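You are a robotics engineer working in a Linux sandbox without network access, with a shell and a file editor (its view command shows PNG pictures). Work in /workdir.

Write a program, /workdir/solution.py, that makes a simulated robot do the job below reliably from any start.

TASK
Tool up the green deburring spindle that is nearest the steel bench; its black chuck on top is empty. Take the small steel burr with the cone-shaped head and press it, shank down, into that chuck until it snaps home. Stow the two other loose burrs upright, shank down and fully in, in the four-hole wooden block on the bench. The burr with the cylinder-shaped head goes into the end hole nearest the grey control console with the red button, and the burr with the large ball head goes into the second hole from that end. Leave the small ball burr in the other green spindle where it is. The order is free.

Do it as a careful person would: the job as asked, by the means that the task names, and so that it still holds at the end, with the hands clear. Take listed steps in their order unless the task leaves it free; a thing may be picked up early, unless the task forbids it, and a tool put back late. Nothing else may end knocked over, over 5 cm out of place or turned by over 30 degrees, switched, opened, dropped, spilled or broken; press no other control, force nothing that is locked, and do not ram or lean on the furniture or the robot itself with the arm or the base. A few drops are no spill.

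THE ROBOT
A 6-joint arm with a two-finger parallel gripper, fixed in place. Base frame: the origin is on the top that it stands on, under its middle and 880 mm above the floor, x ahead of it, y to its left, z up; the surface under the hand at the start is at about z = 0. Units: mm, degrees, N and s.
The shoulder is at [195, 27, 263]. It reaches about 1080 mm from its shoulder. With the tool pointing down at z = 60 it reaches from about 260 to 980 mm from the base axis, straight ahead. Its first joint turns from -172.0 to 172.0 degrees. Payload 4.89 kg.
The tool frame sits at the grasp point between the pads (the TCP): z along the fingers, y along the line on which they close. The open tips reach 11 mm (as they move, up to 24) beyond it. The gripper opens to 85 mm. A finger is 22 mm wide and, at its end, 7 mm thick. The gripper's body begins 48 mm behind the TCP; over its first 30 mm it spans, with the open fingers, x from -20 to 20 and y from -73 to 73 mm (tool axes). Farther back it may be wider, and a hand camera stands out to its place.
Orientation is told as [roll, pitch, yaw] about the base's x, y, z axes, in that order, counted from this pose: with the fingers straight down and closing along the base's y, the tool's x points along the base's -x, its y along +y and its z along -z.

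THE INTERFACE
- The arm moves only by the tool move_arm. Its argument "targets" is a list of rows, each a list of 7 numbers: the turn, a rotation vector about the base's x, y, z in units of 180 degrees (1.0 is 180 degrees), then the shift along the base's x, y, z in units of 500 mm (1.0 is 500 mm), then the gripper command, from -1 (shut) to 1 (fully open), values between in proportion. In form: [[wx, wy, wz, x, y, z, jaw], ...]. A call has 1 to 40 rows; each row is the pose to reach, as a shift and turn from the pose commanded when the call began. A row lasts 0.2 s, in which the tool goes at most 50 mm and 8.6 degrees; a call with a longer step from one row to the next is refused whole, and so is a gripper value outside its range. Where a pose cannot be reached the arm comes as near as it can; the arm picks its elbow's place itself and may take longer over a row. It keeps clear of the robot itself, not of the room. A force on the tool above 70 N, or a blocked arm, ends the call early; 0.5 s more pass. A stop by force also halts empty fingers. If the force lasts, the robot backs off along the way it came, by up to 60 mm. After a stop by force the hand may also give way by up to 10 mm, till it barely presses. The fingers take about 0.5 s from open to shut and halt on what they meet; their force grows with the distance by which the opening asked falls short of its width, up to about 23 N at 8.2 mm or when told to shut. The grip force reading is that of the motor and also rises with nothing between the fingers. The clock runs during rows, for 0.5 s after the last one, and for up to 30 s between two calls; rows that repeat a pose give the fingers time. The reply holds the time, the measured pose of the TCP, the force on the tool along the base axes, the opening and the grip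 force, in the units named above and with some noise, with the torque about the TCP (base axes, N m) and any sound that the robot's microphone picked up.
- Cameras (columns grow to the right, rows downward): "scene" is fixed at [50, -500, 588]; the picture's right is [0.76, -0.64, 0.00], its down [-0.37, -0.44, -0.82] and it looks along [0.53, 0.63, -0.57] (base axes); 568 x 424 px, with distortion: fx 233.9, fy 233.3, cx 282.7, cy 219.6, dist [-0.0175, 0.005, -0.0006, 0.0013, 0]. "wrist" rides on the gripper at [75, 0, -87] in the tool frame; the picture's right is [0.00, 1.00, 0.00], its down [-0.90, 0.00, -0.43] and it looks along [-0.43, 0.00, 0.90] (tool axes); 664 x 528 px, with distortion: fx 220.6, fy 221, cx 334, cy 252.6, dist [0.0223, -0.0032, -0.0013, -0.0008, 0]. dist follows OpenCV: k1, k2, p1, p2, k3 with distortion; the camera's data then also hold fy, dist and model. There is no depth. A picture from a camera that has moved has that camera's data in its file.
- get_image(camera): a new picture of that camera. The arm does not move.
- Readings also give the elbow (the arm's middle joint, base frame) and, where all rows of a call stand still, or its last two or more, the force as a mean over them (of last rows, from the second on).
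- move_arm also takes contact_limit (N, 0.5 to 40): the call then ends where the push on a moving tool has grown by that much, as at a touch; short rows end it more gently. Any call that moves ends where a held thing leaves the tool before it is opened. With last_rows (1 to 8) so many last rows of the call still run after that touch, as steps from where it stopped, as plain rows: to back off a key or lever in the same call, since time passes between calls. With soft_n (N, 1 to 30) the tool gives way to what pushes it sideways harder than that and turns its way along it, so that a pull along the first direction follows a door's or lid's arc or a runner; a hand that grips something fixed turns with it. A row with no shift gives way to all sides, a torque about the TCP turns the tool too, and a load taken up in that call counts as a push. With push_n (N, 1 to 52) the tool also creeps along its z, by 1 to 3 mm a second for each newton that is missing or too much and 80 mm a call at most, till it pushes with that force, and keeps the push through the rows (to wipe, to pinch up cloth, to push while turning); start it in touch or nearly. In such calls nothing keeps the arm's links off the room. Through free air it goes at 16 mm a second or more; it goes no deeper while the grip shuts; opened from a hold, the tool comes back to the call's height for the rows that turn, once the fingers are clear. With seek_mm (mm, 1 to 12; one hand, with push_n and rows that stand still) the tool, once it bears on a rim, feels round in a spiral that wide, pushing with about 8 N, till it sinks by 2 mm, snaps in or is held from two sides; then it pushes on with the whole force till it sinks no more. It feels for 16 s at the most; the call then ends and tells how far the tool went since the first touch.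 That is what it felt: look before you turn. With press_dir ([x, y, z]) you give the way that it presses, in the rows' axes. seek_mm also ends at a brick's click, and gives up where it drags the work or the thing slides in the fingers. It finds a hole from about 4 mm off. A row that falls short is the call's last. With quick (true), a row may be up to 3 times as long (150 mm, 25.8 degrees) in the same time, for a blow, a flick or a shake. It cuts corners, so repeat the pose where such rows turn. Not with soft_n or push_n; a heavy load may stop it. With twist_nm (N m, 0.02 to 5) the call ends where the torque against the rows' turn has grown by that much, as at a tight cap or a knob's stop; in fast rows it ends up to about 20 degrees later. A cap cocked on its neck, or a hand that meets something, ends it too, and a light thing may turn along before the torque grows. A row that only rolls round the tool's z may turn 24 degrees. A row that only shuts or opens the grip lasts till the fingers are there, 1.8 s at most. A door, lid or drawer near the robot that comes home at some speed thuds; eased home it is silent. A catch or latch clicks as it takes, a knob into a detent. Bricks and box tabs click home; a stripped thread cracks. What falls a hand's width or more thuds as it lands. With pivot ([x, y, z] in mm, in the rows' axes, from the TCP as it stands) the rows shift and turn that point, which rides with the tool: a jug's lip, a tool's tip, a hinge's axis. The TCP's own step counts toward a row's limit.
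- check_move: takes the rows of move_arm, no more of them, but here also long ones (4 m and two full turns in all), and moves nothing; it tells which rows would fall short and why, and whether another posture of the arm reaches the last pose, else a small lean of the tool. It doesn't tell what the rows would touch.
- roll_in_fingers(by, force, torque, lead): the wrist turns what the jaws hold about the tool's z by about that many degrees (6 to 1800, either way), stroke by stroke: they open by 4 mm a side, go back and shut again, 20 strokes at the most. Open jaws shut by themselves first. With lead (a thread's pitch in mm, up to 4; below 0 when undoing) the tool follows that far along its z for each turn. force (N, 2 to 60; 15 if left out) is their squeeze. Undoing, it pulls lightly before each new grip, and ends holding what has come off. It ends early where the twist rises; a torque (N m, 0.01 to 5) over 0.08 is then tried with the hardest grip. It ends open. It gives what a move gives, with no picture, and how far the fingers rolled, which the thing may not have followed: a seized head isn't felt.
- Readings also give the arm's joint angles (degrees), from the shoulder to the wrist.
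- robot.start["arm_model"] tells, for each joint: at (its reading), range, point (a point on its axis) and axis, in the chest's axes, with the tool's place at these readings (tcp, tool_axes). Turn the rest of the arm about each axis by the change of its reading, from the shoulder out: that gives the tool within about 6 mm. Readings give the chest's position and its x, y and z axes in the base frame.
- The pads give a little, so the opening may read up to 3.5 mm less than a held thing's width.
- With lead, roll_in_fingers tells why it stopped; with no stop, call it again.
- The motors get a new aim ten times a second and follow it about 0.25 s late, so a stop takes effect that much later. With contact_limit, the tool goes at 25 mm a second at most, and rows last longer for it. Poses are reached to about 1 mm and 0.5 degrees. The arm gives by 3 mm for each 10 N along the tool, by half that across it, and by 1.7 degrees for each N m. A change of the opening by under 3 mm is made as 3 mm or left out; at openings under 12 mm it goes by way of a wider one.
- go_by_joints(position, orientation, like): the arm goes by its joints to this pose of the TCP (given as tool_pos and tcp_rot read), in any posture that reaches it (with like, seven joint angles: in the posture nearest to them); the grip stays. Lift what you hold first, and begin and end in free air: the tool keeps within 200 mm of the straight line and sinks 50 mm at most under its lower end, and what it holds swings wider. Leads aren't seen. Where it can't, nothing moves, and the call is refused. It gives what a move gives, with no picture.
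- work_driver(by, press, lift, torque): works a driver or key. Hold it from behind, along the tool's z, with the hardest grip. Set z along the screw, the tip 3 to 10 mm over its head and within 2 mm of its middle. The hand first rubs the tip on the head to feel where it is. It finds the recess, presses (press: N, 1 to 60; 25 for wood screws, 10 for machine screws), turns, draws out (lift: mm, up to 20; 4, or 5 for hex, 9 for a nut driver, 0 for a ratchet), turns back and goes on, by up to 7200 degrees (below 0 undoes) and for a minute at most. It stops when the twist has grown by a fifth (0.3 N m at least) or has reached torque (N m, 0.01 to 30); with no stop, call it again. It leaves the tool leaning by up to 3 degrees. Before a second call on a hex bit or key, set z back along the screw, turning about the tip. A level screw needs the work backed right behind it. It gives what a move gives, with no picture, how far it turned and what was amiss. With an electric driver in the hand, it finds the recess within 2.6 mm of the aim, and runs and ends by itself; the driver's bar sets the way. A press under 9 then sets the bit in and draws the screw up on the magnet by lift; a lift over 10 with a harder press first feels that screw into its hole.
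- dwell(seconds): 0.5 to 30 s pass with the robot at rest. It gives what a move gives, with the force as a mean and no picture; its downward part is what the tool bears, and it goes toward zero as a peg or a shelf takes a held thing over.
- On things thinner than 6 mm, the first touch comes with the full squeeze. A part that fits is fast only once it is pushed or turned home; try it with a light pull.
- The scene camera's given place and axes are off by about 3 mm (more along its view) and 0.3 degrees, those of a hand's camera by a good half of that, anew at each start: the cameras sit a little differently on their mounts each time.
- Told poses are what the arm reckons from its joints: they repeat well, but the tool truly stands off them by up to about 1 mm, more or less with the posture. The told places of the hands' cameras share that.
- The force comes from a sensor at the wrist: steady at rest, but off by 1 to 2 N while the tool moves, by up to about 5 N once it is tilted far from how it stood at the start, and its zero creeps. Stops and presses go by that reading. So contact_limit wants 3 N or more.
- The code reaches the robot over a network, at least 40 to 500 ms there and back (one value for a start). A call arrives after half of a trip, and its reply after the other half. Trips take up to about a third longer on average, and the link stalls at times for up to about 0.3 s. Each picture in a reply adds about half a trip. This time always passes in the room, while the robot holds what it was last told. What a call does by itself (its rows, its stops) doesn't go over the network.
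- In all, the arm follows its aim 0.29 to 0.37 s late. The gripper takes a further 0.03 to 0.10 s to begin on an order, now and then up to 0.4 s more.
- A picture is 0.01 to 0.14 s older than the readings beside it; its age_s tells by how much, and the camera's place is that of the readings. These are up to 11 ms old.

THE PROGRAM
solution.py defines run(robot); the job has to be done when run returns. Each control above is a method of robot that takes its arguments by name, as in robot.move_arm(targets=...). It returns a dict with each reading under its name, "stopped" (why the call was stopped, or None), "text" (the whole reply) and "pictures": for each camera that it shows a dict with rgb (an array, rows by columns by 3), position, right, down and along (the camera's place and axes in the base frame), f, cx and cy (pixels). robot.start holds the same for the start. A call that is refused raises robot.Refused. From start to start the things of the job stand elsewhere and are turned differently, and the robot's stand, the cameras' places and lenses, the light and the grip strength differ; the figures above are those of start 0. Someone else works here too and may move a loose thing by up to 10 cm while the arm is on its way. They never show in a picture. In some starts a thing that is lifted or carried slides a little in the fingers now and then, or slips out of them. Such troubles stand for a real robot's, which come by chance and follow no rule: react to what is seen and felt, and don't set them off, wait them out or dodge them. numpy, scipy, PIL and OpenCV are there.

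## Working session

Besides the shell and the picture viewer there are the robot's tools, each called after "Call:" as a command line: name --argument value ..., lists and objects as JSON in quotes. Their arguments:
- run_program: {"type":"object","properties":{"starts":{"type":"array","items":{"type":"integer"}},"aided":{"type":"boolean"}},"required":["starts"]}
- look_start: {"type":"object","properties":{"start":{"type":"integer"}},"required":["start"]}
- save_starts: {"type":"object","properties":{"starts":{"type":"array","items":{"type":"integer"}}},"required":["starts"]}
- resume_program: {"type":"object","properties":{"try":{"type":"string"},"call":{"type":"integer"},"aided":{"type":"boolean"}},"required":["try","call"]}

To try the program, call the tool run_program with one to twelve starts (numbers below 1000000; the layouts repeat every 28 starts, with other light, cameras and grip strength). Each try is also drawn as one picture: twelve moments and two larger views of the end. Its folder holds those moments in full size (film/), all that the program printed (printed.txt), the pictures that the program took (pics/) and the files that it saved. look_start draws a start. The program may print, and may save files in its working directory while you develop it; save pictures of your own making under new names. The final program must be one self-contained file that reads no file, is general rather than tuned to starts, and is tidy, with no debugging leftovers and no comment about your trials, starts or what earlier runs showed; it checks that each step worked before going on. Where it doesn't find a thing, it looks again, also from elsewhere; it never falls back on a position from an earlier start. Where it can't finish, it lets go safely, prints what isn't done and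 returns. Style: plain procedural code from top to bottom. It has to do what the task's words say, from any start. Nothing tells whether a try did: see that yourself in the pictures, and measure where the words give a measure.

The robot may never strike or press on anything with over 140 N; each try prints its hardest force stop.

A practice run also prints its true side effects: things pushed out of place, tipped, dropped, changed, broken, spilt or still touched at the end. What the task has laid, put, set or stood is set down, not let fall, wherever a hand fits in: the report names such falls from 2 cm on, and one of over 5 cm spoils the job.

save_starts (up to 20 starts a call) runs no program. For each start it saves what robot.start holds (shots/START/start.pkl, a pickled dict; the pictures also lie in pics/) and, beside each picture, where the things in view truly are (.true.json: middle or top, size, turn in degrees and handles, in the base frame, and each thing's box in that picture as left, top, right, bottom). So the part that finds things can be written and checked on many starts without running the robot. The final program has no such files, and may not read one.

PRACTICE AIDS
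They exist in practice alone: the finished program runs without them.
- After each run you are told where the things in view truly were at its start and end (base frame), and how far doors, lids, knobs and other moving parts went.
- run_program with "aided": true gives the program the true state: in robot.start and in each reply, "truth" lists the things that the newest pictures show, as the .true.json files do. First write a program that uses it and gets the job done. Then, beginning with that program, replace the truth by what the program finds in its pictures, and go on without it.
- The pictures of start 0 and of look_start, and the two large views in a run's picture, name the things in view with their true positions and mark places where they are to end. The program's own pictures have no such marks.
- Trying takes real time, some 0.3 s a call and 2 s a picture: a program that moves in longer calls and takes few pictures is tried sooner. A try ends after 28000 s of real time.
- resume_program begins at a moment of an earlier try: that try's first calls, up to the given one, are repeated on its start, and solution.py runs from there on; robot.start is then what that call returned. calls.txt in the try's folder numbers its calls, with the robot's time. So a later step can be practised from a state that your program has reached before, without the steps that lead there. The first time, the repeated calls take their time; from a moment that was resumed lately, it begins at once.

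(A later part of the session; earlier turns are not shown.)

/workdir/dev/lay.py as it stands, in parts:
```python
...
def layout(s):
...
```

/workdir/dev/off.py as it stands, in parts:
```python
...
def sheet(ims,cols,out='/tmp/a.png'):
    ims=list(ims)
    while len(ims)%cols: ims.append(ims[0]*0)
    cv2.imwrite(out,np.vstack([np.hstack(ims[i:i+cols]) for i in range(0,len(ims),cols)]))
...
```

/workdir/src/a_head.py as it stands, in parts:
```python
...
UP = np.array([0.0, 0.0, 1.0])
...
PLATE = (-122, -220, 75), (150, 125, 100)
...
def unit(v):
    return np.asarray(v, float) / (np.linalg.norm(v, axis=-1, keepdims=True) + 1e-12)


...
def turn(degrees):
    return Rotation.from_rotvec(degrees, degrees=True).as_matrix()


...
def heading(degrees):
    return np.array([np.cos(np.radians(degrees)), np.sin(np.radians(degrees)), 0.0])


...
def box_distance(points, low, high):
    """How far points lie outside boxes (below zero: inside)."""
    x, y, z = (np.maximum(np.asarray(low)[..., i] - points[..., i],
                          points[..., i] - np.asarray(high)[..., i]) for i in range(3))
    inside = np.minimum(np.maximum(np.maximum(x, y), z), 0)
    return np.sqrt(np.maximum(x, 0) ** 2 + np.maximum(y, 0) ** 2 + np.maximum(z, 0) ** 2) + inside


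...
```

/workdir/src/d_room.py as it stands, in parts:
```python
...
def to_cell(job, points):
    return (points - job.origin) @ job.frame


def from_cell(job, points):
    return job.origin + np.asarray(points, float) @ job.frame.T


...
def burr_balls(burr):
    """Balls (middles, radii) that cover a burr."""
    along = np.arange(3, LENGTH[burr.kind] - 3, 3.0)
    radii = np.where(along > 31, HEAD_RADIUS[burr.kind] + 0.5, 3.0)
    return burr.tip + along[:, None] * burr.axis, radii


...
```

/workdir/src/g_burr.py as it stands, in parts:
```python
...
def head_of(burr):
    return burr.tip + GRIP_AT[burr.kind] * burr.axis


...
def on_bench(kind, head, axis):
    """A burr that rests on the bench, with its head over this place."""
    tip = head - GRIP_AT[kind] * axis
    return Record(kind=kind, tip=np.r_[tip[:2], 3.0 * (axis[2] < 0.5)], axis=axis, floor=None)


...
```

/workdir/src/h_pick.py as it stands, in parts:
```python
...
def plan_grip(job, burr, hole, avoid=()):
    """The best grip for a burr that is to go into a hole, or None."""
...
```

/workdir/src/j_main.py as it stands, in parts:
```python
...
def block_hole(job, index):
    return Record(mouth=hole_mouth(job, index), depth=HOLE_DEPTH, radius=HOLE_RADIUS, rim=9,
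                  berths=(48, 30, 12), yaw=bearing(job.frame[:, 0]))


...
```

```bash
cd /workdir && cat src/i_place.py; cat dev/dbg.py; cat dev/mk.sh dev/sum.sh
```

```text
# ---------------------------------------------------------------- setting a burr into a hole

def gauge(job, views, slips, floor=None):
    """See how the burr sits in the fingers, in pictures with several backgrounds.

    It may have shifted, swayed between the pads or swivelled on them. The fit that explains
    the most edges with the least change is taken. Tells whether that fit is a clear one.
    """
    for view in views:
        view.origin, view.axes = views[-1].origin, views[-1].axes
    kind, axis, across = job.held.kind, job.rot @ job.held.axis, job.rot[:, 1]
    frame = np.column_stack([unit(np.cross(across, axis)), across, axis])
    moved = free_pose(kind, held_tip(job), axis, frame)
    fits = []
    for (shift, slide), sway, swivel in product(*slips):
        start = np.array([shift, 0, slide, sway, swivel])
        fit = fit_burr(views, kind, free_pose(kind, *moved(start), frame), (0.7, 0.4, 0.2, 1.5, 4),
                       floor=floor)
        change = norm((start + fit.numbers) / (1, 0.4, 1.5, 5, 7))
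        fit.merit = (fit.support - 0.35) * fit.size / 60 - 0.2 * np.tanh(change ** 2 / 40)
        fits.append(fit)
    best = max(fits, key=lambda fit: fit.merit)
    if best.support > 0.45:
        job.held = in_tool(best, job.pos, job.rot)
    return best.support > 0.45


def hover(job, hole, rot, slips):
    """Hold the burr upright ever nearer the hole and gauge it there. Gives the hole's mouth."""
    views = []
    for step, berth in enumerate(hole.berths + hole.berths[-1:] * 2, 1):
        rot = turn_between(rot @ job.held.axis, UP) @ rot
        sight = rot @ (job.held.tip - CAMERA_IN_TOOL)
        beyond = max(berth - 14 * norm(sight[:2]) / abs(sight[2]), 0) * unit(sight * [1, 1, 0])
        places = [hole.mouth + 14 * UP + share * beyond - rot @ job.held.tip for share in (1, 0.5, 0)]
        places = [pos for pos in places if clearance(job, pos, rot, 11, carried=job.held) > 0]
        if not places:
            return None
        travel(job, places[0], rot)
        views.append(look(job))
        if step >= len(hole.berths):
            if not gauge(job, views[-3:], slips if step == len(hole.berths) else SMALL_SLIPS):
                return None
            if angle_between(job.rot @ job.held.axis, UP) < 1.2:
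                break
    seen = find_hole(views[-1], hole.mouth, 2, hole.radius)
    return hole.mouth if seen is None else seen


def depth_in(job, mouth):
    return mouth[2] - held_tip(job)[2]


def touch_rim(job, hole):
    """Touch the rim with the tip, which tells how far from the camera the tip is."""
    rot, sight = job.aim[1], job.held.tip - CAMERA_IN_TOOL
    spot = hole.mouth + hole.rim * unit(rot[:, 1] * [1, 1, 0])
    glide(job, [(spot + 10 * UP - rot @ job.held.tip, rot)], 10.0)
    if not feel(job, -21 * UP, 2.5, 1.0):
        return False
    job.held.tip = job.held.tip + sight * depth_in(job, spot) / (rot @ sight)[2]
    glide(job, [(job.aim[0] + 10 * UP, rot)], 10.0)
    return True


def lower_straight(job, mouth):
    rot = job.aim[1]
    land(job, mouth + 3 * UP - rot @ job.held.tip, rot, job.held.tip)
    feel(job, -7.5 * UP, 2.5, 0.7)


def tilted(job, rot, tip, side, tilt=TILT):
    """The pose with the held burr's tip at this place and its head tilted to a side."""
    rot = turn(tilt * np.cross(UP, side)) @ rot
    return tip - rot @ job.held.tip, rot


def tilting_sides(job, rot, mouth):
    """The sides, in the plane of the pads, to which there is room to tilt the burr at a mouth."""
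    ahead = np.cross(rot[:, 1], UP)
    return [side for side in (-unit(ahead), unit(ahead))
            if clearance(job, *tilted(job, rot, mouth - 2 * UP, side), 11) > 1]


def tilt_in(job, mouth, side):
    """Dip the edge of the tilted tip into the mouth, slide it to the far wall and stand it up."""
    rot = job.aim[1]
    glide(job, [(job.aim[0] + 4 * UP, rot)], 10.0)
    land(job, *tilted(job, rot, mouth - 1.8 * side + 2 * UP, side), job.held.tip, 0.35)
    zero = force_at_rest(job)[2]
    settle(job, zero + 0.9)
    for _ in range(12):
        if (held_tip(job) - mouth) @ side > 0.8:
            break
        # The tip only slides while it barely presses.
        push = job.force[2] - zero
        nudge(job, 0.45 * side + (0.25 if push > 1.5 else -0.1 if push < 0.3 else 0) * UP)
    settle(job, zero + 2.2)
    tip = job.aim[0] + job.aim[1] @ job.held.tip
    back = (mouth + 0.4 * side - tip) * [1, 1, 0]
    poses = [tilted(job, rot, tip + min(2 * share, 1) * back - share * (0.6 + 1.5 * share) * UP,
                    side, TILT * (1 - share)) for share in np.linspace(0, 1, 12)]
    send(job, poses + poses[-1:] * 3)


def sink(job, hole, mouth):
    """Lower a shank that has entered to the bottom; where it jams, it is set upright anew."""
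    for attempt in range(5):
        before = depth_in(job, mouth)
        feel(job, -(hole.depth + 3 - before) * UP, 3.0 if before < 2 else 5.0, 1.0)
        depth = depth_in(job, mouth)
        if not 0.7 < depth < hole.depth - 1.5 or (attempt > 1 and depth < 2):
            return
        if gauge(job, [look(job)], SMALL_SLIPS, mouth[2] + 1):
            rot = turn_between(job.rot @ job.held.axis, UP) @ job.rot
            goal = mouth - (depth_in(job, mouth) + 0.4) * UP - rot @ job.held.tip, rot
            if pose_distance(goal, job.aim) < 45:
                send(job, [between(job, job.aim, goal, share) for share in (*np.arange(1, 7) / 6, 1)],
                     contact_limit=10)


def stands_in(job, hole, mouth):
    """Whether a picture shows the held burr's shank in the hole."""
    burr = refit([look(job)], in_hole(job.held.kind, mouth, depth_in(job, mouth)))
    return burr.support > 0.45 and norm((burr.tip + hole.depth * burr.axis - mouth)[:2]) < 2.5


def choose_attitude(job, hole, tried):
    """The roomiest attitude, not tried yet, in which the held burr stands upright at the hole."""
    choices = []
    for rot in upright_attitudes(job.held, job.rot):
        yaw, room = bearing(rot[:, 1]) - 90, room_at_hole(job, job.held, rot, hole)
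        if room > 0:
            merit = min(room, 8) + 1.5 * len(tilting_sides(job, rot, hole.mouth))
            merit -= 0.03 * abs(wrap(yaw - hole.yaw))
            choices.append((merit - sum(abs(wrap(yaw - other)) < 20 for other in tried), yaw, rot))
    if not choices:
        raise Stuck(f"no room to set the {job.held.kind} burr in as it is held")
    _, yaw, rot = max(choices, key=lambda choice: choice[0])
    tried.append(yaw)
    return rot


def insert(job, hole):
    """Bring the held burr's shank into the hole, as far as it goes under a light push."""
    tried = []
    for attempt in range(8):
        if abs(job.width - 2 * HEAD_RADIUS[job.held.kind]) > 1.8:
            raise Stuck(f"the {job.held.kind} burr is not held by its head")
        if not suits(job, job.held, hole) and attempt % 2 == 0:
            straighten(job)
        if (hover(job, hole, choose_attitude(job, hole, tried), LARGE_SLIPS) is None
                or room_at_hole(job, job.held, job.aim[1], hole) < -1):
            continue
        mouth = hover(job, hole, job.aim[1], SMALL_SLIPS) if touch_rim(job, hole) else None
        if mouth is not None:
            lower_straight(job, mouth)
            sides = tilting_sides(job, job.aim[1], mouth)
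            if abs(depth_in(job, mouth)) < 2 and sides:
                # Tilting swivels the burr a little, so the sides take turns.
                tilt_in(job, mouth, sides[attempt % len(sides)])
            sink(job, hole, mouth)
            if depth_in(job, mouth) > 8 and stands_in(job, hole, mouth):
                return in_hole(job.held.kind, mouth, min(depth_in(job, mouth), hole.depth))
        glide(job, [(job.aim[0] + (depth_in(job, hole.mouth) + 14) * UP, job.aim[1])], 8.0)
    raise Stuck(f"the {job.held.kind} burr did not go into its hole")


def press(job, kind, hole, most):
    """Push a burr down with the end of one finger, until it snaps or the push is the most."""
    top = job.burrs[kind].tip + LENGTH[kind] * UP
    point = np.array([0, 3.5, finger_reach(0)])
    rot = max((attitude(hole.yaw + swing, lean) for lean in (0, -7, 7, 14)
               for swing in (0, 30, -30, 60, -60, 90, -90, 135, -135, 180)),
              key=lambda rot: min(clearance(job, top - rot @ point, rot, 0, ignore=kind), 5))
    set_jaws(job, min(job.opening, OPEN))
    travel(job, top + 16 * UP - rot @ point, rot)
    set_jaws(job, 0)
    land(job, top + 6 * UP - rot @ point, rot, point, 0.6)
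    zero = force_at_rest(job)[2]
    feel(job, -(hole.depth + 6) * UP, 3.0, 1.0)
    for _ in range(25):
        if job.force[2] - zero > most or job.snapped and kind == "cone":
            break
        nudge(job, -UP)
    glide(job, [(np.r_[job.aim[0][:2], top[2] + point[2] + 25], rot)], 10.0)



# ---- development only
import time as _time, pickle as _pickle
np.set_printoptions(precision=2, suppress=True, linewidth=200)
TRUE = {}; VIEWS = []; _LOG = open('log.txt', 'w')
def log(job, *a):
    print(f'[{job.robot.n} {job.robot.t:.0f}s]', *a, file=_LOG, flush=True)
class Spy:
    def __init__(self, robot):
        self.robot, self.start, self.Refused = robot, robot.start, robot.Refused
        self.n = 0; self.t = 0
        self.note(robot.start)
    def note(self, r):
        for t in r.get('truth', []) or []:
            TRUE[t['name']] = t
        self.t = r.get('time', self.t)
    def __getattr__(self, name):
        f = getattr(self.robot, name)
        def call(**kw):
            r = f(**kw); self.n += 1; self.note(r); self.text = [l for l in r['text'].split('\n') if not l.startswith(('time', 'tool_pos', 'wrist_', 'gripper_', 'chest'))]
            odd = [l for l in r['text'].split('\n') if l.startswith('heard')]
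            if odd or r.get('stopped') and ('contact_limit' not in kw or 'as much as was asked' not in r['stopped']):
                print(f'[{self.n}] !!', r['stopped'], odd, r['wrist_force'], r['tool_pos'], r['gripper_width'], file=_LOG, flush=True)
            return r
        return call
_look = look
def look(job):
    v = _look(job)
    VIEWS.append(dict(n=job.robot.n, pos=job.pos, rot=job.rot, width=job.width, mount=job.mount.copy(), truth={k: t for k, t in TRUE.items() if 'burr' in k or 'chuck' in k}))
    with open('views.pkl', 'wb') as f: _pickle.dump(VIEWS, f)
    return v
NAME = dict(cone='cone burr', cylinder='cylinder burr', ball='large ball burr')
def _wrap(name, after):
    f = globals()[name]
    def g(job, *a, **k):
        try: r = f(job, *a, **k)
        except Stuck as e:
            log(job, name, 'RAISED', e); raise
        after(job, r, *a, **k); return r
    globals()[name] = g
def _g(job, r, *a):
    h = job.held; t = TRUE.get(NAME[h.kind])
    c = job.pos + job.rot @ (h.tip + LENGTH[h.kind] / 2 * h.axis)
    log(job, '  gauge', r, 'tip', h.tip.round(1), 'ax', np.degrees(h.axis[:2]).round(), f'tilt {angle_between(job.rot @ h.axis, UP):.1f}', 'w', job.width, *(('err', (c - t['centre']).round(1), t['tilt']) if t else ()))
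_wrap('gauge', _g)
for _n in ('lower_straight', 'tilt_in'):
    _wrap(_n, lambda job, r, mouth, *a, _n=_n: log(job, '  ' + _n, (held_tip(job) - mouth).round(1)))
_wrap('sink', lambda job, r, hole, mouth: log(job, '  sink', (held_tip(job) - mouth).round(1)))
_wrap('stands_in', lambda job, r, *a: log(job, '  stands_in', r))
_wrap('plan_move', lambda job, r, k: log(job, 'move', k, r and (np.array(list(vars(r.grip).values())).round(1), to_cell(job, r.hole.mouth).round())))
_wrap('straighten', lambda job, r: log(job, ' straighten', job.held.axis, to_cell(job, held_tip(job)).round(), job.width))
_wrap('grasp', lambda job, r, *a, **k: log(job, ' grasp', a[0], r, job.width, *((round(head_of(job.held)[2], 1), round(job.force[2], 1)) if r and a[0] == 'cylinder' else ())))
_wrap('hover', lambda job, r, hole, rot, s: log(job, '  hover', None if r is None else r - hole.mouth, f'yaw {bearing(job.rot[:,1]) - 90 - bearing(job.frame[:,0]):.0f}'))
_wrap('sightings', lambda job, r, *a: log(job, '  sight', [f'{f.kind[:3]} {to_cell(job, head_of(f)).round()} {f.support:.2f} {f.lead:.2f} {f.scale:.1f}' for f in r]))
_wrap('press', lambda job, r, *a: log(job, ' press', a[0], job.snapped))
_wrap('holds_fast', lambda job, r, *a: log(job, ' holds_fast', r))
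_wrap('inspect', lambda job, r, kind: log(job, ' inspect', kind, r and round(r, 1), kind in job.burrs and round(job.burrs[kind].support, 2), kind in job.burrs and round(getattr(job.burrs[kind], 'lead', -1), 2)))
_wrap('put_aside', lambda job, r: log(job, ' put aside'))
_wrap('insert', lambda job, r, *a: None)
_wrap('touch_rim', lambda job, r, *a: log(job, '  touch', r, job.held.tip.round(1)))
_glide = glide
def glide(job, route, *a):
    start = job.aim
    try: _glide(job, route, *a)
    except Stuck as e:
        log(job, 'GLIDE', [(p.round(), np.round([bearing(-r[:, 0]), np.degrees(np.arcsin(r[2, 0]))])) for p, r in [start, *route, (job.pos, job.rot)]], job.robot.text); raise
def save_job(job):
    with open('job.pkl', 'wb') as f: _pickle.dump({k: v for k, v in vars(job).items() if k not in ('robot', 'hands')} | {'hands': {}}, f)
_wrap('look_around', lambda job, r: (save_job(job), log(job, 'chuck', job.chuck and job.chuck.mouth)))
_wrap('work', lambda job, r: log(job, 'DONE', job.done))
_run = run
def run(robot):
    _run(Spy(robot))
cd /workdir; cat src/*.py dev/dbg.py "$@" > solution.py; python3 -m py_compile solution.py
# brief logs of the last run
n=${1:-$(ls /workdir/runs | tail -1 | cut -d_ -f1)}
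for d in /workdir/runs/${n}_*; do echo "== $d"; grep -v -E "gauge True|hover \[|sight|stands_in True|press cone True|\] move |chuck \[" $d/log.txt | sed -E "s/ +/ /g; s/^\[([0-9]+) [0-9]+s\]/\1/; s/\[ /[/g; s/ \]/]/g; s/lower_straight/low/; s/ True//; s/!! None \['heard: snap'\].*/SNAP/" | cut -c1-150 | tr '\n' ';'; echo; done
```

```bash
cd /workdir && cat dev/lay.py dev/kin.py dev/parts.py dev/n0.py dev/n2.py; ls runs | tail -20; ls runs/038_start7 runs/038_start7/film; cat runs/038_start7/log.txt | cut -c1-200
```

```text
exec(open('/workdir/dev/off.py').read())
def truth(s):
    T={}
    for k in (s,s+28):
        for f in glob.glob(f'/workdir/shots/{k}/pics/*.true.json'):
            d=json.load(open(f))
            for t in (d if isinstance(d,list) else d.get('things',d.get('truth'))): T.setdefault(t['name'],t)
    return T
REF=Record(**pickle.load(open('/workdir/runs/029_start0/job.pkl','rb')))
def layout(s):
    T=truth(s); st=pickle.load(open(f'/workdir/shots/{s}/start.pkl','rb'))
    job=start_job(Record(start=st))
    if 'fourth burr hole' in T:
        a,b=np.array(T['fourth burr hole']['top']),np.array(T['third burr hole']['top'])
        al=round(bearing(b-a)/45)*45
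        set_cell(job,a+54*heading(al),al)
    else: return None
    job.furniture=dict(REF.furniture); del job.furniture['tray']; x,y=-104,-110
    job.furniture.update({"console": ((-35, -530, 0), (96, -104, 222), 4.0),"switches": ((-66, -395, 92), (-35, -130, 128), 5.0),"lamps": ((-47, -395, 157), (-35, -130, 183), 4.0)})
    job.furniture.update({"tray's side": ((x - 14, y - 410, 0), (x, y, 42), 4.0), "tray's end": ((x - 270, y - 16, 0), (x, y, 42), 4.0), "tray's floor": ((x - 270, y - 410, 0), (x, y, 8), 4.0), "tray's load": ((x - 270, y - 410, 0), (x - 15, y - 190, 60), 4.0)})
    job.spindle=from_cell(job,[158,271,0]); mark_spindle(job,job.spindle,2.)
    job.chuck=Record(mouth=job.spindle+CHUCK_TOP*UP,depth=CHUCK_DEPTH,radius=3,rim=3,berths=(38,27,17),yaw=chuck_yaw(job))
    job.burrs['cone']=in_hole('cone',hole_mouth(job,3),20)
    job.burrs['cylinder']=on_bench('cylinder',from_cell(job,[-96,15,5]),unit(-job.frame[:,0]+.06*UP))
    if 'large ball burr' in T: job.burrs['ball']=on_bench('ball',np.array(T['large ball burr']['centre']),UP)
    return job
if __name__=='__main__':
    print(REF.furniture['tray'])
    for s in range(28):
        j=layout(s)
        print(s, j and (j.origin[:2], round(bearing(j.frame[:,0])), to_cell(j,j.arm.root)[:2].round(), 'ball' in j.burrs and to_cell(j,j.burrs['ball'].tip)[:2].round()))
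__name__='x'
exec(open('/workdir/dev/lay.py').read())
import time, multiprocessing as mp
def send(job,poses,**o):
    job.pos,job.rot=job.aim=poses[-1]; job.width=job.opening if not job.held and job.opening else 10.; job.rows+=len(poses)
    return False
def look(job): return None
def feel(job,shift,*a,**k): return True
def sim(s):
    job=layout(s); job.rows=0; out=[]; t0=time.time()
    def tryit(tag,f,*a):
        try: return f(*a)
        except Stuck as e: out.append(f'!{tag}:{e}'); return 'fail'
    high_look(job,job.origin+40*unit(job.origin),bearing(job.origin))
    yaw=bearing(job.frame[:,0]); B=job.burrs; job.burrs={}
    for k,(place,swing) in enumerate((((-50,25,200),0),((60,15,170),180),((0,85,170),-90),((-15,10,170),0),((-80,10,170),0))):
        if not tryit(f'holes{k}',look_from,job,from_cell(job,place),yaw+swing): out.append(f'noholes{k}')
    for k,(*place,y) in enumerate(STATIONS[:1]):
        if not tryit(f'st{k}',look_from,job,from_cell(job,place),yaw+y): out.append(f'nost{k}')
    job.burrs=B
    for k,b in B.items():
        r=tryit('lookat'+k,look_at,job,head_of(b),3)
        if len(r)<3: out.append(f'look{k}{len(r)}')
    for place in ((-60,30,170),(-30,-35,170),(-45,0,130),(-15,0,130)):
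        if not tryit('chuck',look_from,job,job.chuck.mouth+turn([0,0,job.chuck.yaw])@place,job.chuck.yaw): out.append('nochuck')
    for step in range(7):
        todo=[k for k in job.burrs if not stands_at(job.burrs[k],goal_hole(job,k))]
        if not todo: break
        m=max(filter(None,(plan_move(job,k) for k in SHAPES if k in todo)),key=lambda m:m.grip.merit+3*(m.kind=='ball'),default=None)
        if m is None: out.append(f'!NOGRIP{todo}'); break
        g=m.grip; b=job.burrs[m.kind]; pos,rot=grip_pose(g,b)
        out.append(f"{m.kind[:3]}({wrap(g.yaw-yaw):.0f},{g.lean},{g.shift},{g.opening:.0f},r{g.room:.0f})->"+f'{to_cell(job,m.hole.mouth)[1]:.0f}')
        back,op=next((bk,op) for bk,op in ((70,45),(42,45),(42,g.opening),(22,g.opening)) if bk==22 or clearance(job,pos-bk*rot[:,2],rot,op)>=3); set_jaws(job,op)
        if back!=70: out.append(f'b{back}')
        if tryit('pre',travel,job,pos-back*rot[:,2],rot)=='fail': break
        send(job,[(pos,rot)]); job.held=in_tool(b,pos,rot); del job.burrs[m.kind]; set_jaws(job,0); lift(job)
        if not suits(job,job.held,m.hole):
            out.append('SW%.0f'%max(min(clearance(job,*p,10) for p in swivel_poses(job,job.held,sd,y)[::3]) for sd in (1,-1) for y in (0,36,-36,62)))
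            if tryit('sw',straighten,job)=='fail': break
        ch=[(min(room_at_hole(job,job.held,r,m.hole),8)-.03*abs(wrap(bearing(r[:,1])-90-m.hole.yaw)),r) for r in upright_attitudes(job.held,job.rot) if room_at_hole(job,job.held,r,m.hole)>0]
        r=max(ch,key=lambda c:c[0])[1]; out.append(f'n{len(ch)}')
        if tryit('hover',travel,job,m.hole.mouth+14*UP-r@job.held.tip,r)=='fail': break
        send(job,[(m.hole.mouth-m.hole.depth*UP-r@job.held.tip,r)]); job.burrs[m.kind]=in_hole(m.kind,m.hole.mouth,m.hole.depth); let_go(job)
        r=tryit('insp',look_at,job,m.hole.mouth+15*UP)
        if len(r)<2: out.append('noinspect')
    tryit('withdraw',withdraw,job)
    return f'{s} '+' '.join(out)+f' {time.time()-t0:.0f}s'
import sys
for s in map(int,sys.argv[1:]): print(sim(s),flush=True)
__name__='x'
exec(open('/workdir/dev/lay.py').read())
def parts(job,pos,rot,width):
    boxes, points, ends = hand_shape(job, width)
    points = pos + points @ rot.T
    middles, radii, room, upper_arm = arm_balls(job.arm, pos, rot)
    d=dict(room=room, floor=points[~ends, 2].min() - 3, foot=box_distance(points,*PLATE).min()-6, footarm=(box_distance(middles,*PLATE)-radii).min()-22,
      col=column_gap(job, points).min() - 15, colarm=(column_gap(job, middles[:32]) - radii[:32]).min() - 26, mast=(mast_gap(middles) - radii).min(),
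      up=segment_distance(points[::5], *upper_arm).min() - 80)
    for k,(lo,hi,b) in job.furniture.items():
        d[k]=box_distance(to_cell(job,points),lo,hi).min()-b
        d[k+'/arm']=(box_distance(to_cell(job,middles),lo,hi)-radii-np.where(np.arange(len(radii))<7,2,10)).min()-b
    return ' '.join(f'{k}:{v:.0f}' for k,v in sorted(d.items(),key=lambda t:t[1]) if v<8)
def load_job(robot, d):
    job = Record(**_pickle.load(open(f'/workdir/runs/{d}/job.pkl', 'rb'))); job.robot = robot
    take_readings(job, robot.start); job.aim = job.pos, job.rot
    return job
def tell(job, tag, kind='cylinder'):
    TRUE.pop(NAME[kind], None); look(job); t = TRUE.get(NAME[kind])
    log(job, tag, job.force, job.width, t and ((np.array(t['centre']) - job.pos) @ job.rot).round(1), t and t['tilt'], 'lean', round(np.degrees(np.arcsin(job.rot[2, 0]))))
def run(robot):
    robot = Spy(robot); job = load_job(robot, '036_start27'); job.opening = 0; job.burrs = {}
    job.held = Record(kind='ball', tip=np.array([5.8, .9, 52.3]), axis=UP @ job.rot)
    mouth = hole_mouth(job, 1)
    global nudge
    old = nudge; count = [0]
    def nudge(job, shift):
        old(job, shift); count[0] += 1
        log(job, (held_tip(job) - mouth).round(1), job.force, job.width)
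        if count[0] % 5 == 0: tell(job, 'see', 'ball')
    tell(job, 'start', 'ball')
    tilt_in(job, mouth, tilting_sides(job, job.aim[1], mouth)[0]); tell(job, 'end', 'ball')
032_start4
033_start0
034_start0
034_start3
034_start4
034_start6
035_start0
036_start0
036_start16
036_start21
036_start23
036_start27
036_start6
037_start27
038_start1
038_start11
038_start15
038_start26
038_start7
038_start9
runs/038_start7:
calls.txt
film
film.png
job.pkl
log.txt
pics
printed.txt
solution.py
views.pkl

runs/038_start7/film:
00_0s.png
01_28s.png
02_66s.png
03_91s.png
04_112s.png
05_152s.png
06_185s.png
07_231s.png
08_275s.png
09_323s.png
10_408s.png
11_483s.png
[13 37s]   sight ['cyl [-96.  15.   5.] 0.87 0.12 1.4', 'con [-0. 54. 42.] 0.85 0.45 1.7', 'con [103.  50.   4.] 0.42 0.11 0.0']
[16 51s]   sight ['bal [-359.  -73.   39.] 0.97 0.20 0.0', 'cyl [-96.  15.   5.] 0.87 0.12 1.4', 'con [-0. 54. 42.] 0.85 0.45 1.7', 'con [103.  50.   4.] 0.42 0.11 0.0']
[22 66s]   sight ['bal [-359.  -73.   39.] 0.92 0.28 1.3', 'con [-0. 54. 42.] 0.85 0.45 1.7', 'cyl [-96.  15.   5.] 0.84 0.10 1.3', 'con [103.  50.   4.] 0.43 0.15 0.0']
[30 88s] chuck [ 94.89 378.36 281.6 ]
[30 88s] move cone (array([-10. ,  15. ,   0. ,  24. ,   7.7,   7.5]), array([158., 270., 282.]))
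[30 88s] move cylinder (array([89.8,  0. ,  0. , 24. , 10. ,  3.4]), array([  0., -54.,  28.]))
[30 88s] move ball (array([14., 15.,  0., 24., 10., 10.]), array([ -0., -18.,  28.]))
[40 110s]  grasp ball True 11.2
[42] !! stopped in row 36: the held thing left the tool; the commanded pose is now the measured one [] [0.0, 0.1, -0.1] [381.3, 252.6, 95.3] 0.0
[42 120s] GLIDE [(array([ 436., -140.,   73.]), array([ 14., -15.])), (array([386., 120., 110.]), array([ 94., -15.])), (array([381., 253.,  95.]), array([ 94., -15.])), (array([381., 253.,  95.]), ar
[42 120s] hover RAISED the ball burr slipped out of the fingers
[42 120s] insert RAISED the ball burr slipped out of the fingers
[42 120s]   sight []
[49 135s]   sight ['cyl [-96.  15.   5.] 0.85 0.14 1.3', 'bal [ 27. -20.   6.] 0.60 0.03 1.1']
[51 141s]   sight ['cyl [-96.  15.   5.] 0.87 0.12 1.3', 'bal [ 27. -20.   6.] 0.60 0.03 1.1']
[54 155s]   sight ['cyl [-96.  15.   5.] 0.87 0.12 1.3', 'bal [ 27. -20.   6.] 0.60 0.03 1.1']
[56 163s]   sight ['cyl [-96.  15.   5.] 0.91 0.13 1.3', 'bal [ 31. -17.   5.] 0.51 0.07 0.8']
[59 178s]   sight ['cyl [-96.  15.   5.] 0.91 0.13 1.3', 'bal [ 30. -20.   5.] 0.84 0.19 1.1', 'bal [ 0. 54. 40.] 0.46 0.07 0.0']
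[59 178s] move cone (array([165.2,  15. ,   0. ,  24. ,   7.7,   7.7]), array([158., 270., 282.]))
[59 178s] move cylinder (array([89.8,  0. ,  0. , 24. , 10. ,  3.4]), array([  0., -54.,  28.]))
[59 178s] move ball None
[69 195s]  grasp cone True 10.8
[78 221s]   gauge True tip [ 7.8  0.6 47.9] ax [-15.  -1.] tilt 1.2 w 10.8 err [0.5 0.3 0.5] 1
[80 231s]   gauge True tip [ 8.4  0.2 47.8] ax [-15.  -1.] tilt 0.3 w 10.8 err [-0.4  0.7  0.4] 0
[80 231s]   hover [-0.46  0.32  0.  ] yaw -141
[83 238s]   touch True [ 8.2  0.2 48.1]
[89 243s]   gauge True tip [ 7.7  0.6 48.2] ax [-15.  -1.] tilt 0.1 w 10.8 err [ 0.3 -0.5  0.4] 0
[89 243s]   hover [0.07 0.22 0.  ] yaw -141
[92 250s]   lower_straight [ 0.1 -0.1 -0. ]
[115 285s]   tilt_in [-0.3 -0.1 -4.5]
[117 287s]   gauge True tip [ 9.1  0.7 47.8] ax [-16.  -1.] tilt 1.8 w 10.8 err [ 0.2  0.2 -0.2] 2
[119 293s]   sink [ -0.4   0.2 -17.1]
[120 293s]   stands_in True
[138] !! None ['heard: snap'] [-0.3, -0.7, 17.8] [100.0, 381.1, 337.0] 0.0
[139 331s]  press cone True
[147 363s]  inspect cone -0.9 0.88 0.52
[147 363s] move cylinder (array([-90.2,   0. ,   0. ,  24. ,  10. ,   3.6]), array([  0., -54.,  28.]))
[147 363s] move ball None
[161 402s]  grasp cylinder True 10.0 20.4 1.7
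[165 415s]  straighten [-0.31  0.   -0.95] [-33.   0.  11.] 9.6
[171 428s]   gauge True tip [11.9  0.3 58.7] ax [-18.  -0.] tilt 0.4 w 9.6 err [ 4.4  1.1 -3.5] 1
[171 428s]   hover [-0.27 -0.34  0.  ] yaw -76
[174 444s]   touch True [13.6  0.2 54.8]
[180 449s]   gauge True tip [13.4  0.6 55. ] ax [-16.  -1.] tilt 1.9 w 9.6 err [0.5 0.1 0.2] 1
[182 451s]   gauge True tip [13.3  0.2 55.1] ax [-16.  -0.] tilt 0.4 w 9.6 err [ 1.1  0.3 -0.2] 1
[182 451s]   hover [-0.   -0.11  0.  ] yaw -76
[185 458s]   lower_straight [ 0.4  0.5 -3.7]
[186 462s]   sink [  0.1   0.3 -19. ]
[187 462s]   stands_in True
[194 474s]  inspect cylinder 0.3 0.63 0.21
[194 474s] move ball None
[194 474s] move ball None
[194 474s] move ball None
[194 474s] DONE {'cone', 'cylinder'}
```

View /workdir/start0/pics/000_scene.png

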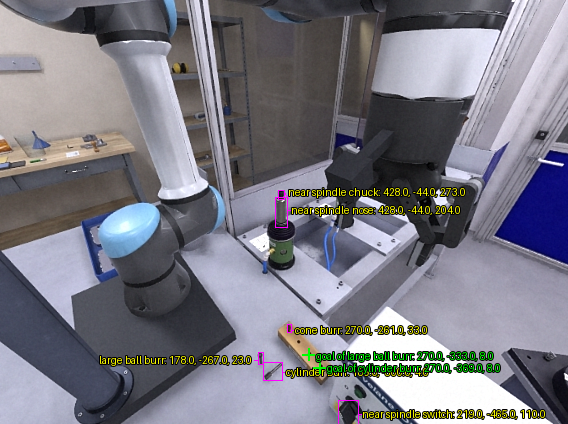

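```bash
cd /workdir && ls runs/038_start7/pics | head -80; cat dev/off.py
```

```text
000_scene.json
000_scene.png
000_wrist.json
000_wrist.png
002_wrist.json
002_wrist.png
005_wrist.json
005_wrist.png
009_wrist.json
009_wrist.png
012_wrist.json
012_wrist.png
015_wrist.json
015_wrist.png
017_wrist.json
017_wrist.png
021_wrist.json
021_wrist.png
024_wrist.json
024_wrist.png
026_wrist.json
026_wrist.png
029_wrist.json
029_wrist.png
032_wrist.json
032_wrist.png
034_wrist.json
034_wrist.png
037_wrist.json
037_wrist.png
039_wrist.json
039_wrist.png
044_wrist.json
044_wrist.png
046_wrist.json
046_wrist.png
050_wrist.json
050_wrist.png
059_wrist.json
059_wrist.png
062_wrist.json
062_wrist.png
064_wrist.json
064_wrist.png
067_wrist.json
067_wrist.png
071_wrist.json
071_wrist.png
074_wrist.json
074_wrist.png
078_wrist.json
078_wrist.png
082_wrist.json
082_wrist.png
084_wrist.json
084_wrist.png
087_wrist.json
087_wrist.png
096_wrist.json
096_wrist.png
099_wrist.json
099_wrist.png
101_wrist.json
101_wrist.png
104_wrist.json
104_wrist.png
109_wrist.json
109_wrist.png
111_wrist.json
111_wrist.png
113_wrist.json
113_wrist.png
144_wrist.json
144_wrist.png
148_wrist.json
148_wrist.png
174_wrist.json
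174_wrist.png
179_wrist.json
179_wrist.png
import json,glob,os,sys
import numpy as np, cv2
G={}
for f in sorted(glob.glob('/workdir/src/*.py')):
    exec(compile(open(f).read(),f,'exec'),globals())
MOUNT=np.array([[0,1,0],[-.9025,0,-.4306],[-.4306,0,.9025]])
def lv(f,width=85.,offset=None):
    c=json.load(open(f.replace('.png','.json'))); c['rgb']=cv2.imread(f)[:,:,::-1].copy()
    if 'scene' in f: return make_view(c)
    A=np.array([c['right'],c['down'],c['along']]); R=A.T@MOUNT; p=np.array(c['position'])-R@CAMERA_IN_TOOL
    v=make_view(c,p,R,width)
    if offset is not None: mount_camera(v,np.array(offset))
    return v
def draw(v,b,k=5,half=(45,60),floor=None,mask=True):
    u0,v0=(project(v,b.tip+25*b.axis)-half).round().astype(int)
    M=np.array([[k,0,-u0*k+(k-1)/2],[0,k,-v0*k+(k-1)/2]],float)
    im=cv2.warpAffine((255*(v.rgb[:,:,::-1]/255.)**.7).astype(np.uint8),M,(2*half[0]*k,2*half[1]*k),flags=cv2.INTER_CUBIC)
    if mask:
        m=cv2.warpAffine(v.free,M,(2*half[0]*k,2*half[1]*k),flags=cv2.INTER_NEAREST)
        im[cv2.morphologyEx(m,cv2.MORPH_GRADIENT,np.ones((2,2),np.uint8))>0]=(255,128,0)
    P,N=burr_outline(v,b.kind,b.tip,b.axis,floor)
    for p in project(v,P): cv2.circle(im,tuple((M@[*p,1]).round().astype(int).tolist()),1,(0,255,0),-1)
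    cv2.putText(im,f'{b.kind} {b.support:.2f}',(2,14),0,.5,(0,0,255))
    return im
def sheet(ims,cols,out='/tmp/a.png'):
    ims=list(ims)
    while len(ims)%cols: ims.append(ims[0]*0)
    cv2.imwrite(out,np.vstack([np.hstack(ims[i:i+cols]) for i in range(0,len(ims),cols)]))
np.set_printoptions(precision=2,suppress=True,linewidth=200)
import pickle
def load_run(d):
    V=pickle.load(open(d+'/views.pkl','rb')); fs=sorted(glob.glob(d+'/pics/*wrist.png'),key=lambda f:int(os.path.basename(f).split('_')[0]))[1:]
    job=Record(**pickle.load(open(d+'/job.pkl','rb'))) if os.path.exists(d+'/job.pkl') else None
    out=[]
    for m,f in zip(V,fs):
        c=json.load(open(f.replace('.png','.json'))); c['rgb']=cv2.imread(f)[:,:,::-1].copy()
        v=make_view(c,m['pos'],m['rot'],m['width']); mount_camera(v,V[-1]['mount']); v.meta=m; v.file=f; out.append(v)
    return job,out
```

View /workdir/runs/038_start7/film/11_483s.png

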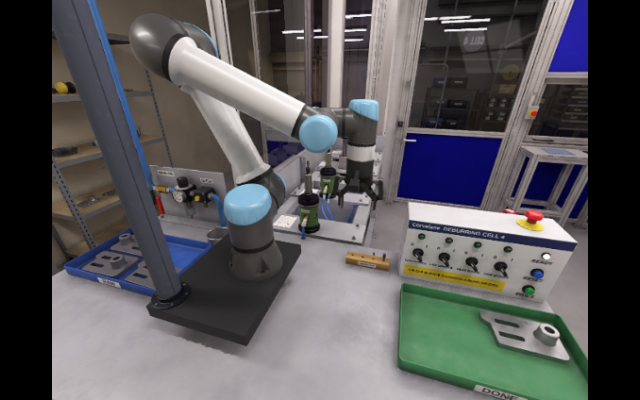

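```bash
cd /workdir && for d in runs/03[3-8]_*; do [ -f $d/log.txt ] || continue; grep -q "slipped" $d/log.txt || continue; echo "== $d"; grep -E "grasp|left the tool|slipped|sight|straighten" $d/log.txt | awk '/left the tool|slipped/{p=3} {if(p>0||/grasp/){print; p--}}' | grep -v "insert RAISED" | sed -E 's/ +/ /g; s/the held thing left the tool; the commanded pose is now the measured one//' | cut -c1-130; done
```

```text
== runs/034_start6
[44 128s] grasp ball True 11.1
[46] !! stopped in row 20:  [] [-0.2, -0.4, -0.5] [364.9, 36.3, 95.8] 0.0
[46 136s] GLIDE [(array([ 330., -102., 73.]), array([-11., 12.])), (array([385., 120., 110.]), array([93., 12.])), (array([381., 2
[46 136s] hover RAISED the ball burr slipped out of the fingers
[46 136s] sight []
[54 159s] sight ['cyl [-96. 15. 5.] 0.84 0.16 1.0', 'bal [-160. -37. 5.] 0.49 0.07 0.0']
[71 202s] grasp ball True 11.1
[108 291s] grasp cone True 10.7
[341 723s] grasp cylinder True 10.0
[377 799s] grasp cone True 11.1
== runs/036_start0
[32 71s] grasp ball True 11.2
[72 151s] grasp cone True 10.9
[154 288s] grasp cylinder True 9.9
[156] !! stopped in row 9:  [] [0.6, -1.3, 0.7] [208.8, -285.7, 57.2] 0.0
[156 292s] GLIDE [(array([ 173., -300., 45.]), array([180., 0.])), (array([ 225., -279., 62.]), array([-180., -42.])), (array([ 20
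[156 292s] straighten RAISED the cylinder burr slipped out of the fingers
[156 292s] sight []
[164 315s] sight ['bal [ -0. -18. 47.] 0.83 0.45 1.3', 'cyl [-77. 24. 5.] 0.79 0.09 1.1']
[176 334s] grasp cylinder True 9.9
== runs/037_start27
[13] !! stopped in row 3:  [] [-1.9, 1.9, 1.6] [253.2, -335.2, 76.9] 0.0
[13 491s] tilt_in RAISED the ball burr slipped out of the fingers
== runs/038_start11
[36 85s] grasp ball True 11.2
[39] !! stopped in row 12:  [] [0.5, 0.0, -0.4] [252.3, -336.0, 95.4] 0.0
[39 100s] GLIDE [(array([ 268., -259., 73.]), array([180., -15.])), (array([ 252., -336., 95.]), array([ -4., -15.])), (array([ 25
[39 100s] hover RAISED the ball burr slipped out of the fingers
[39 100s] sight []
[46 115s] sight ['con [ 0. 54. 42.] 0.78 0.42 1.7', 'cyl [-97. 16. 5.] 0.70 0.07 1.3', 'bal [74. 1. 5.] 0.45 0.01 0.0']
[65 173s] grasp cone True 10.9
[145 325s] grasp ball True 11.2
[190 427s] grasp cylinder True 9.9 21.2 1.0
[195] !! stopped in row 19:  [] [0.3, -0.2, -0.2] [178.2, -284.3, 100.1] 0.0
[195 447s] GLIDE [(array([ 172., -280., 69.]), array([ -0., -18.])), (array([ 179., -286., 110.]), array([-80., -0.])), (array([ 2
[195 447s] hover RAISED the cylinder burr slipped out of the fingers
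[195 447s] sight []
[204 488s] sight ['cyl [-77. -12. 5.] 0.84 0.17 1.1', 'bal [ -0. -18. 47.] 0.78 0.07 0.0']
[216 512s] grasp cylinder True 9.9 20.0 1.6
== runs/038_start26
[35 100s] grasp ball True 11.2
[72 166s] grasp cone True 10.8
[75] !! stopped in row 8:  ['heard: thud'] [0.6, 0.7, 0.3] [296.1, -217.8, 222.9] 0.0
[75 182s] GLIDE [(array([ 217., -309., 86.]), array([-28., -15.])), (array([ 250., -305., 130.]), array([-156., -16.])), (array([ 
[75 182s] hover RAISED the cone burr slipped out of the fingers
[75 182s] sight []
[84 218s] sight ['con [ 11. 135. 5.] 0.87 0.21 1.1', 'bal [ -1. -18. 47.] 0.78 0.22 1.7', 'bal [-91. 16. 5.] 0.46 0.01 0.0']
[96 239s] grasp cylinder True 10.0 20.8 0.6
[98] !! stopped in row 14:  [] [0.4, 1.4, 1.4] [173.7, -329.5, 61.6] 0.0
[98 245s] GLIDE [(array([ 123., -350., 44.]), array([180., 0.])), (array([ 174., -329., 62.]), array([180., -42.])), (array([ 174.
[98 245s] straighten RAISED the cylinder burr slipped out of the fingers
[98 245s] sight []
[105 264s] sight ['con [ 11. 135. 5.] 0.88 0.21 1.3', 'con [-63. 50. 5.] 0.50 0.01 0.0']
[132 345s] grasp cylinder True 10.0 20.0 0.4
[176 428s] grasp cone True 11.2
[178] !! stopped in row 28:  [] [-0.7, -0.6, -0.9] [267.1, -307.7, 101.6] 0.0
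[178 437s] GLIDE [(array([ 233., -228., 46.]), array([-126., 15.])), (array([ 275., -283., 106.]), array([-126., 15.])), (array([ 
[178 437s] straighten RAISED the cone burr slipped out of the fingers
[178 437s] sight []
[185 451s] sight ['con [57. 40. 5.] 0.91 0.21 1.1', 'bal [ -1. -18. 47.] 0.78 0.18 1.6']
[198 477s] grasp cone True 11.2
== runs/038_start7
[40 110s] grasp ball True 11.2
[42] !! stopped in row 36:  [] [0.0, 0.1, -0.1] [381.3, 252.6, 95.3] 0.0
[42 120s] GLIDE [(array([ 436., -140., 73.]), array([ 14., -15.])), (array([386., 120., 110.]), array([ 94., -15.])), (array([381.
[42 120s] hover RAISED the ball burr slipped out of the fingers
[42 120s] sight []
[49 135s] sight ['cyl [-96. 15. 5.] 0.85 0.14 1.3', 'bal [ 27. -20. 6.] 0.60 0.03 1.1']
[69 195s] grasp cone True 10.8
[161 402s] grasp cylinder True 10.0 20.4 1.7
```

```bash
cd /workdir && python3 -c "
import cv2,numpy as np
a=cv2.imread('runs/038_start7/pics/037_wrist.png'); b=cv2.imread('runs/038_start7/pics/039_wrist.png')
f=lambda im: cv2.resize((255*(im[200:440,214:454]/255.)**.55).astype(np.uint8),None,fx=2.6,fy=2.6,interpolation=cv2.INTER_CUBIC)
cv2.imwrite('/tmp/a.png',np.hstack([f(a),f(b)]))"
```

```text
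(no output)
```

View /tmp/a.png

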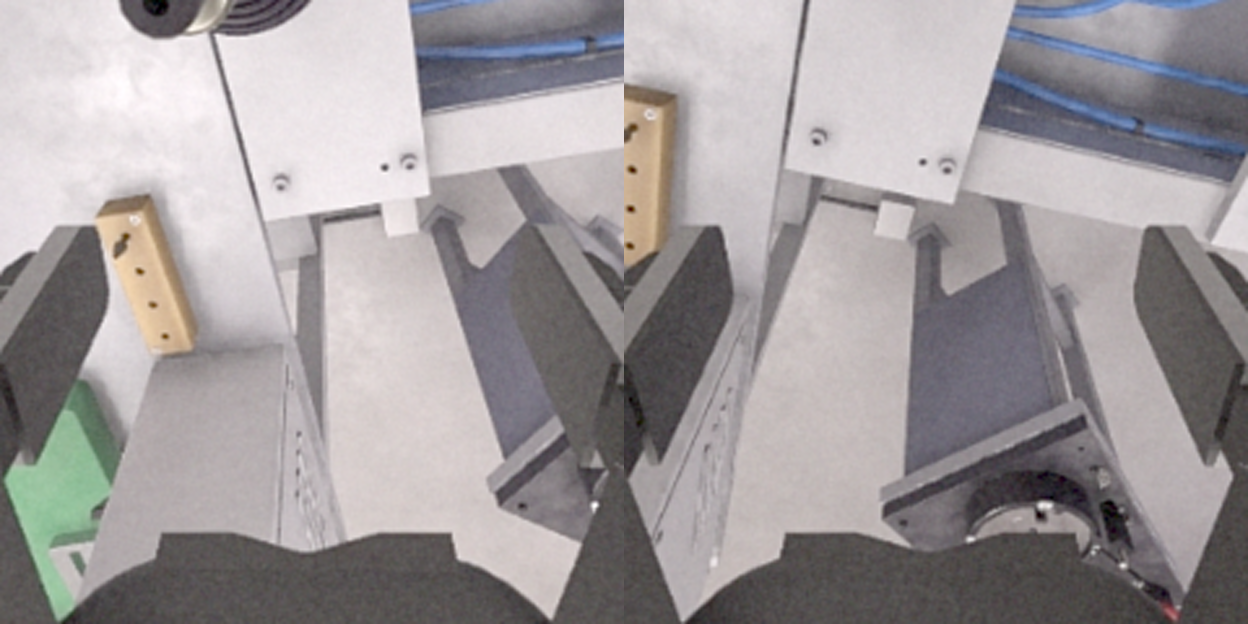

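```bash
cd /workdir && cat > dev/cover.py <<'EOF'
__name__='x'
exec(open('/workdir/dev/lay.py').read())
import sys, time
def rand_burr(job, rng, kind):
    while True:
        c=np.array([rng.uniform(-110,95),rng.uniform(-104,130),0]); a=rng.uniform(0,360)
        b=on_bench(kind,from_cell(job,c),unit(heading(a)+0.065*UP))
        s,r=burr_balls(b); cell=to_cell(job,s)
        def gap(b):
            s,r=burr_balls(b); cell=to_cell(job,s)
            return min((box_distance(cell,lo,hi)-r+(0.5)).min() for lo,hi in (((-20,-75,-9),(20,75,28)),((-35,-530,-9),(96,-104,222)),((-370,-520,-9),(-104,-110,42))))
        if gap(b)<0 or cell[:,0].max()>100: continue
        if box_distance(s*[1,1,0]+90*UP,*PLATE).min()<0: continue
        # roll on for some way, stopping at what it meets
        apex=b.tip-42*b.axis*[1,1,0]; sense=rng.choice([-1,1])
        for k in range(int(rng.exponential(25))):
            R=turn([0,0,sense*0.7]); n=Record(kind=kind,tip=apex+R@(b.tip-apex),axis=R@b.axis,floor=None)
            if gap(n)<0: break
            b=n
        if to_cell(job,burr_balls(b)[0])[:,0].max()<100: return b
if __name__=='x' and len(sys.argv)>1 and sys.argv[0].endswith('cover.py'):
  ims=[]
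  for s in map(int,sys.argv[1:]):
    job=layout(s); rng=np.random.default_rng(s); job.burrs={}
    im=np.full((620,620,3),255,np.uint8); P=lambda c:(int((c[0]+170)*2),int((170-c[1])*2))
    for lo,hi,_ in job.furniture.values(): cv2.rectangle(im,P(lo),P(hi),(150,150,150))
    cv2.polylines(im,[np.array([P(to_cell(job,np.array([x,y,0.]))) for x,y in ((-122,-220),(150,-220),(150,125),(-122,125))])],True,(200,100,0))
    n=[0,0,0]; t0=time.time()
    for k in range(150):
        b=rand_burr(job,rng,'ball'); job.burrs={'ball':b}
        g=plan_grip(job,b,block_hole(job,1))
        d=None if g or 'plan_drag' not in globals() else plan_drag(job,b)
        i=0 if g else 1 if d else 2; n[i]+=1
        col=((0,170,0),(255,120,0),(0,0,255))[i]
        cv2.line(im,P(to_cell(job,b.tip)),P(to_cell(job,head_of(b))),col,1); cv2.circle(im,P(to_cell(job,head_of(b))),4,col,-1)
    print(s,n,f'{time.time()-t0:.0f}s'); ims.append(im)
  sheet(ims,2)
EOF
python3 dev/cover.py 7 0; nproc
```

```text
7 [104, 0, 46] 48s
0 [103, 0, 47] 44s
2
```

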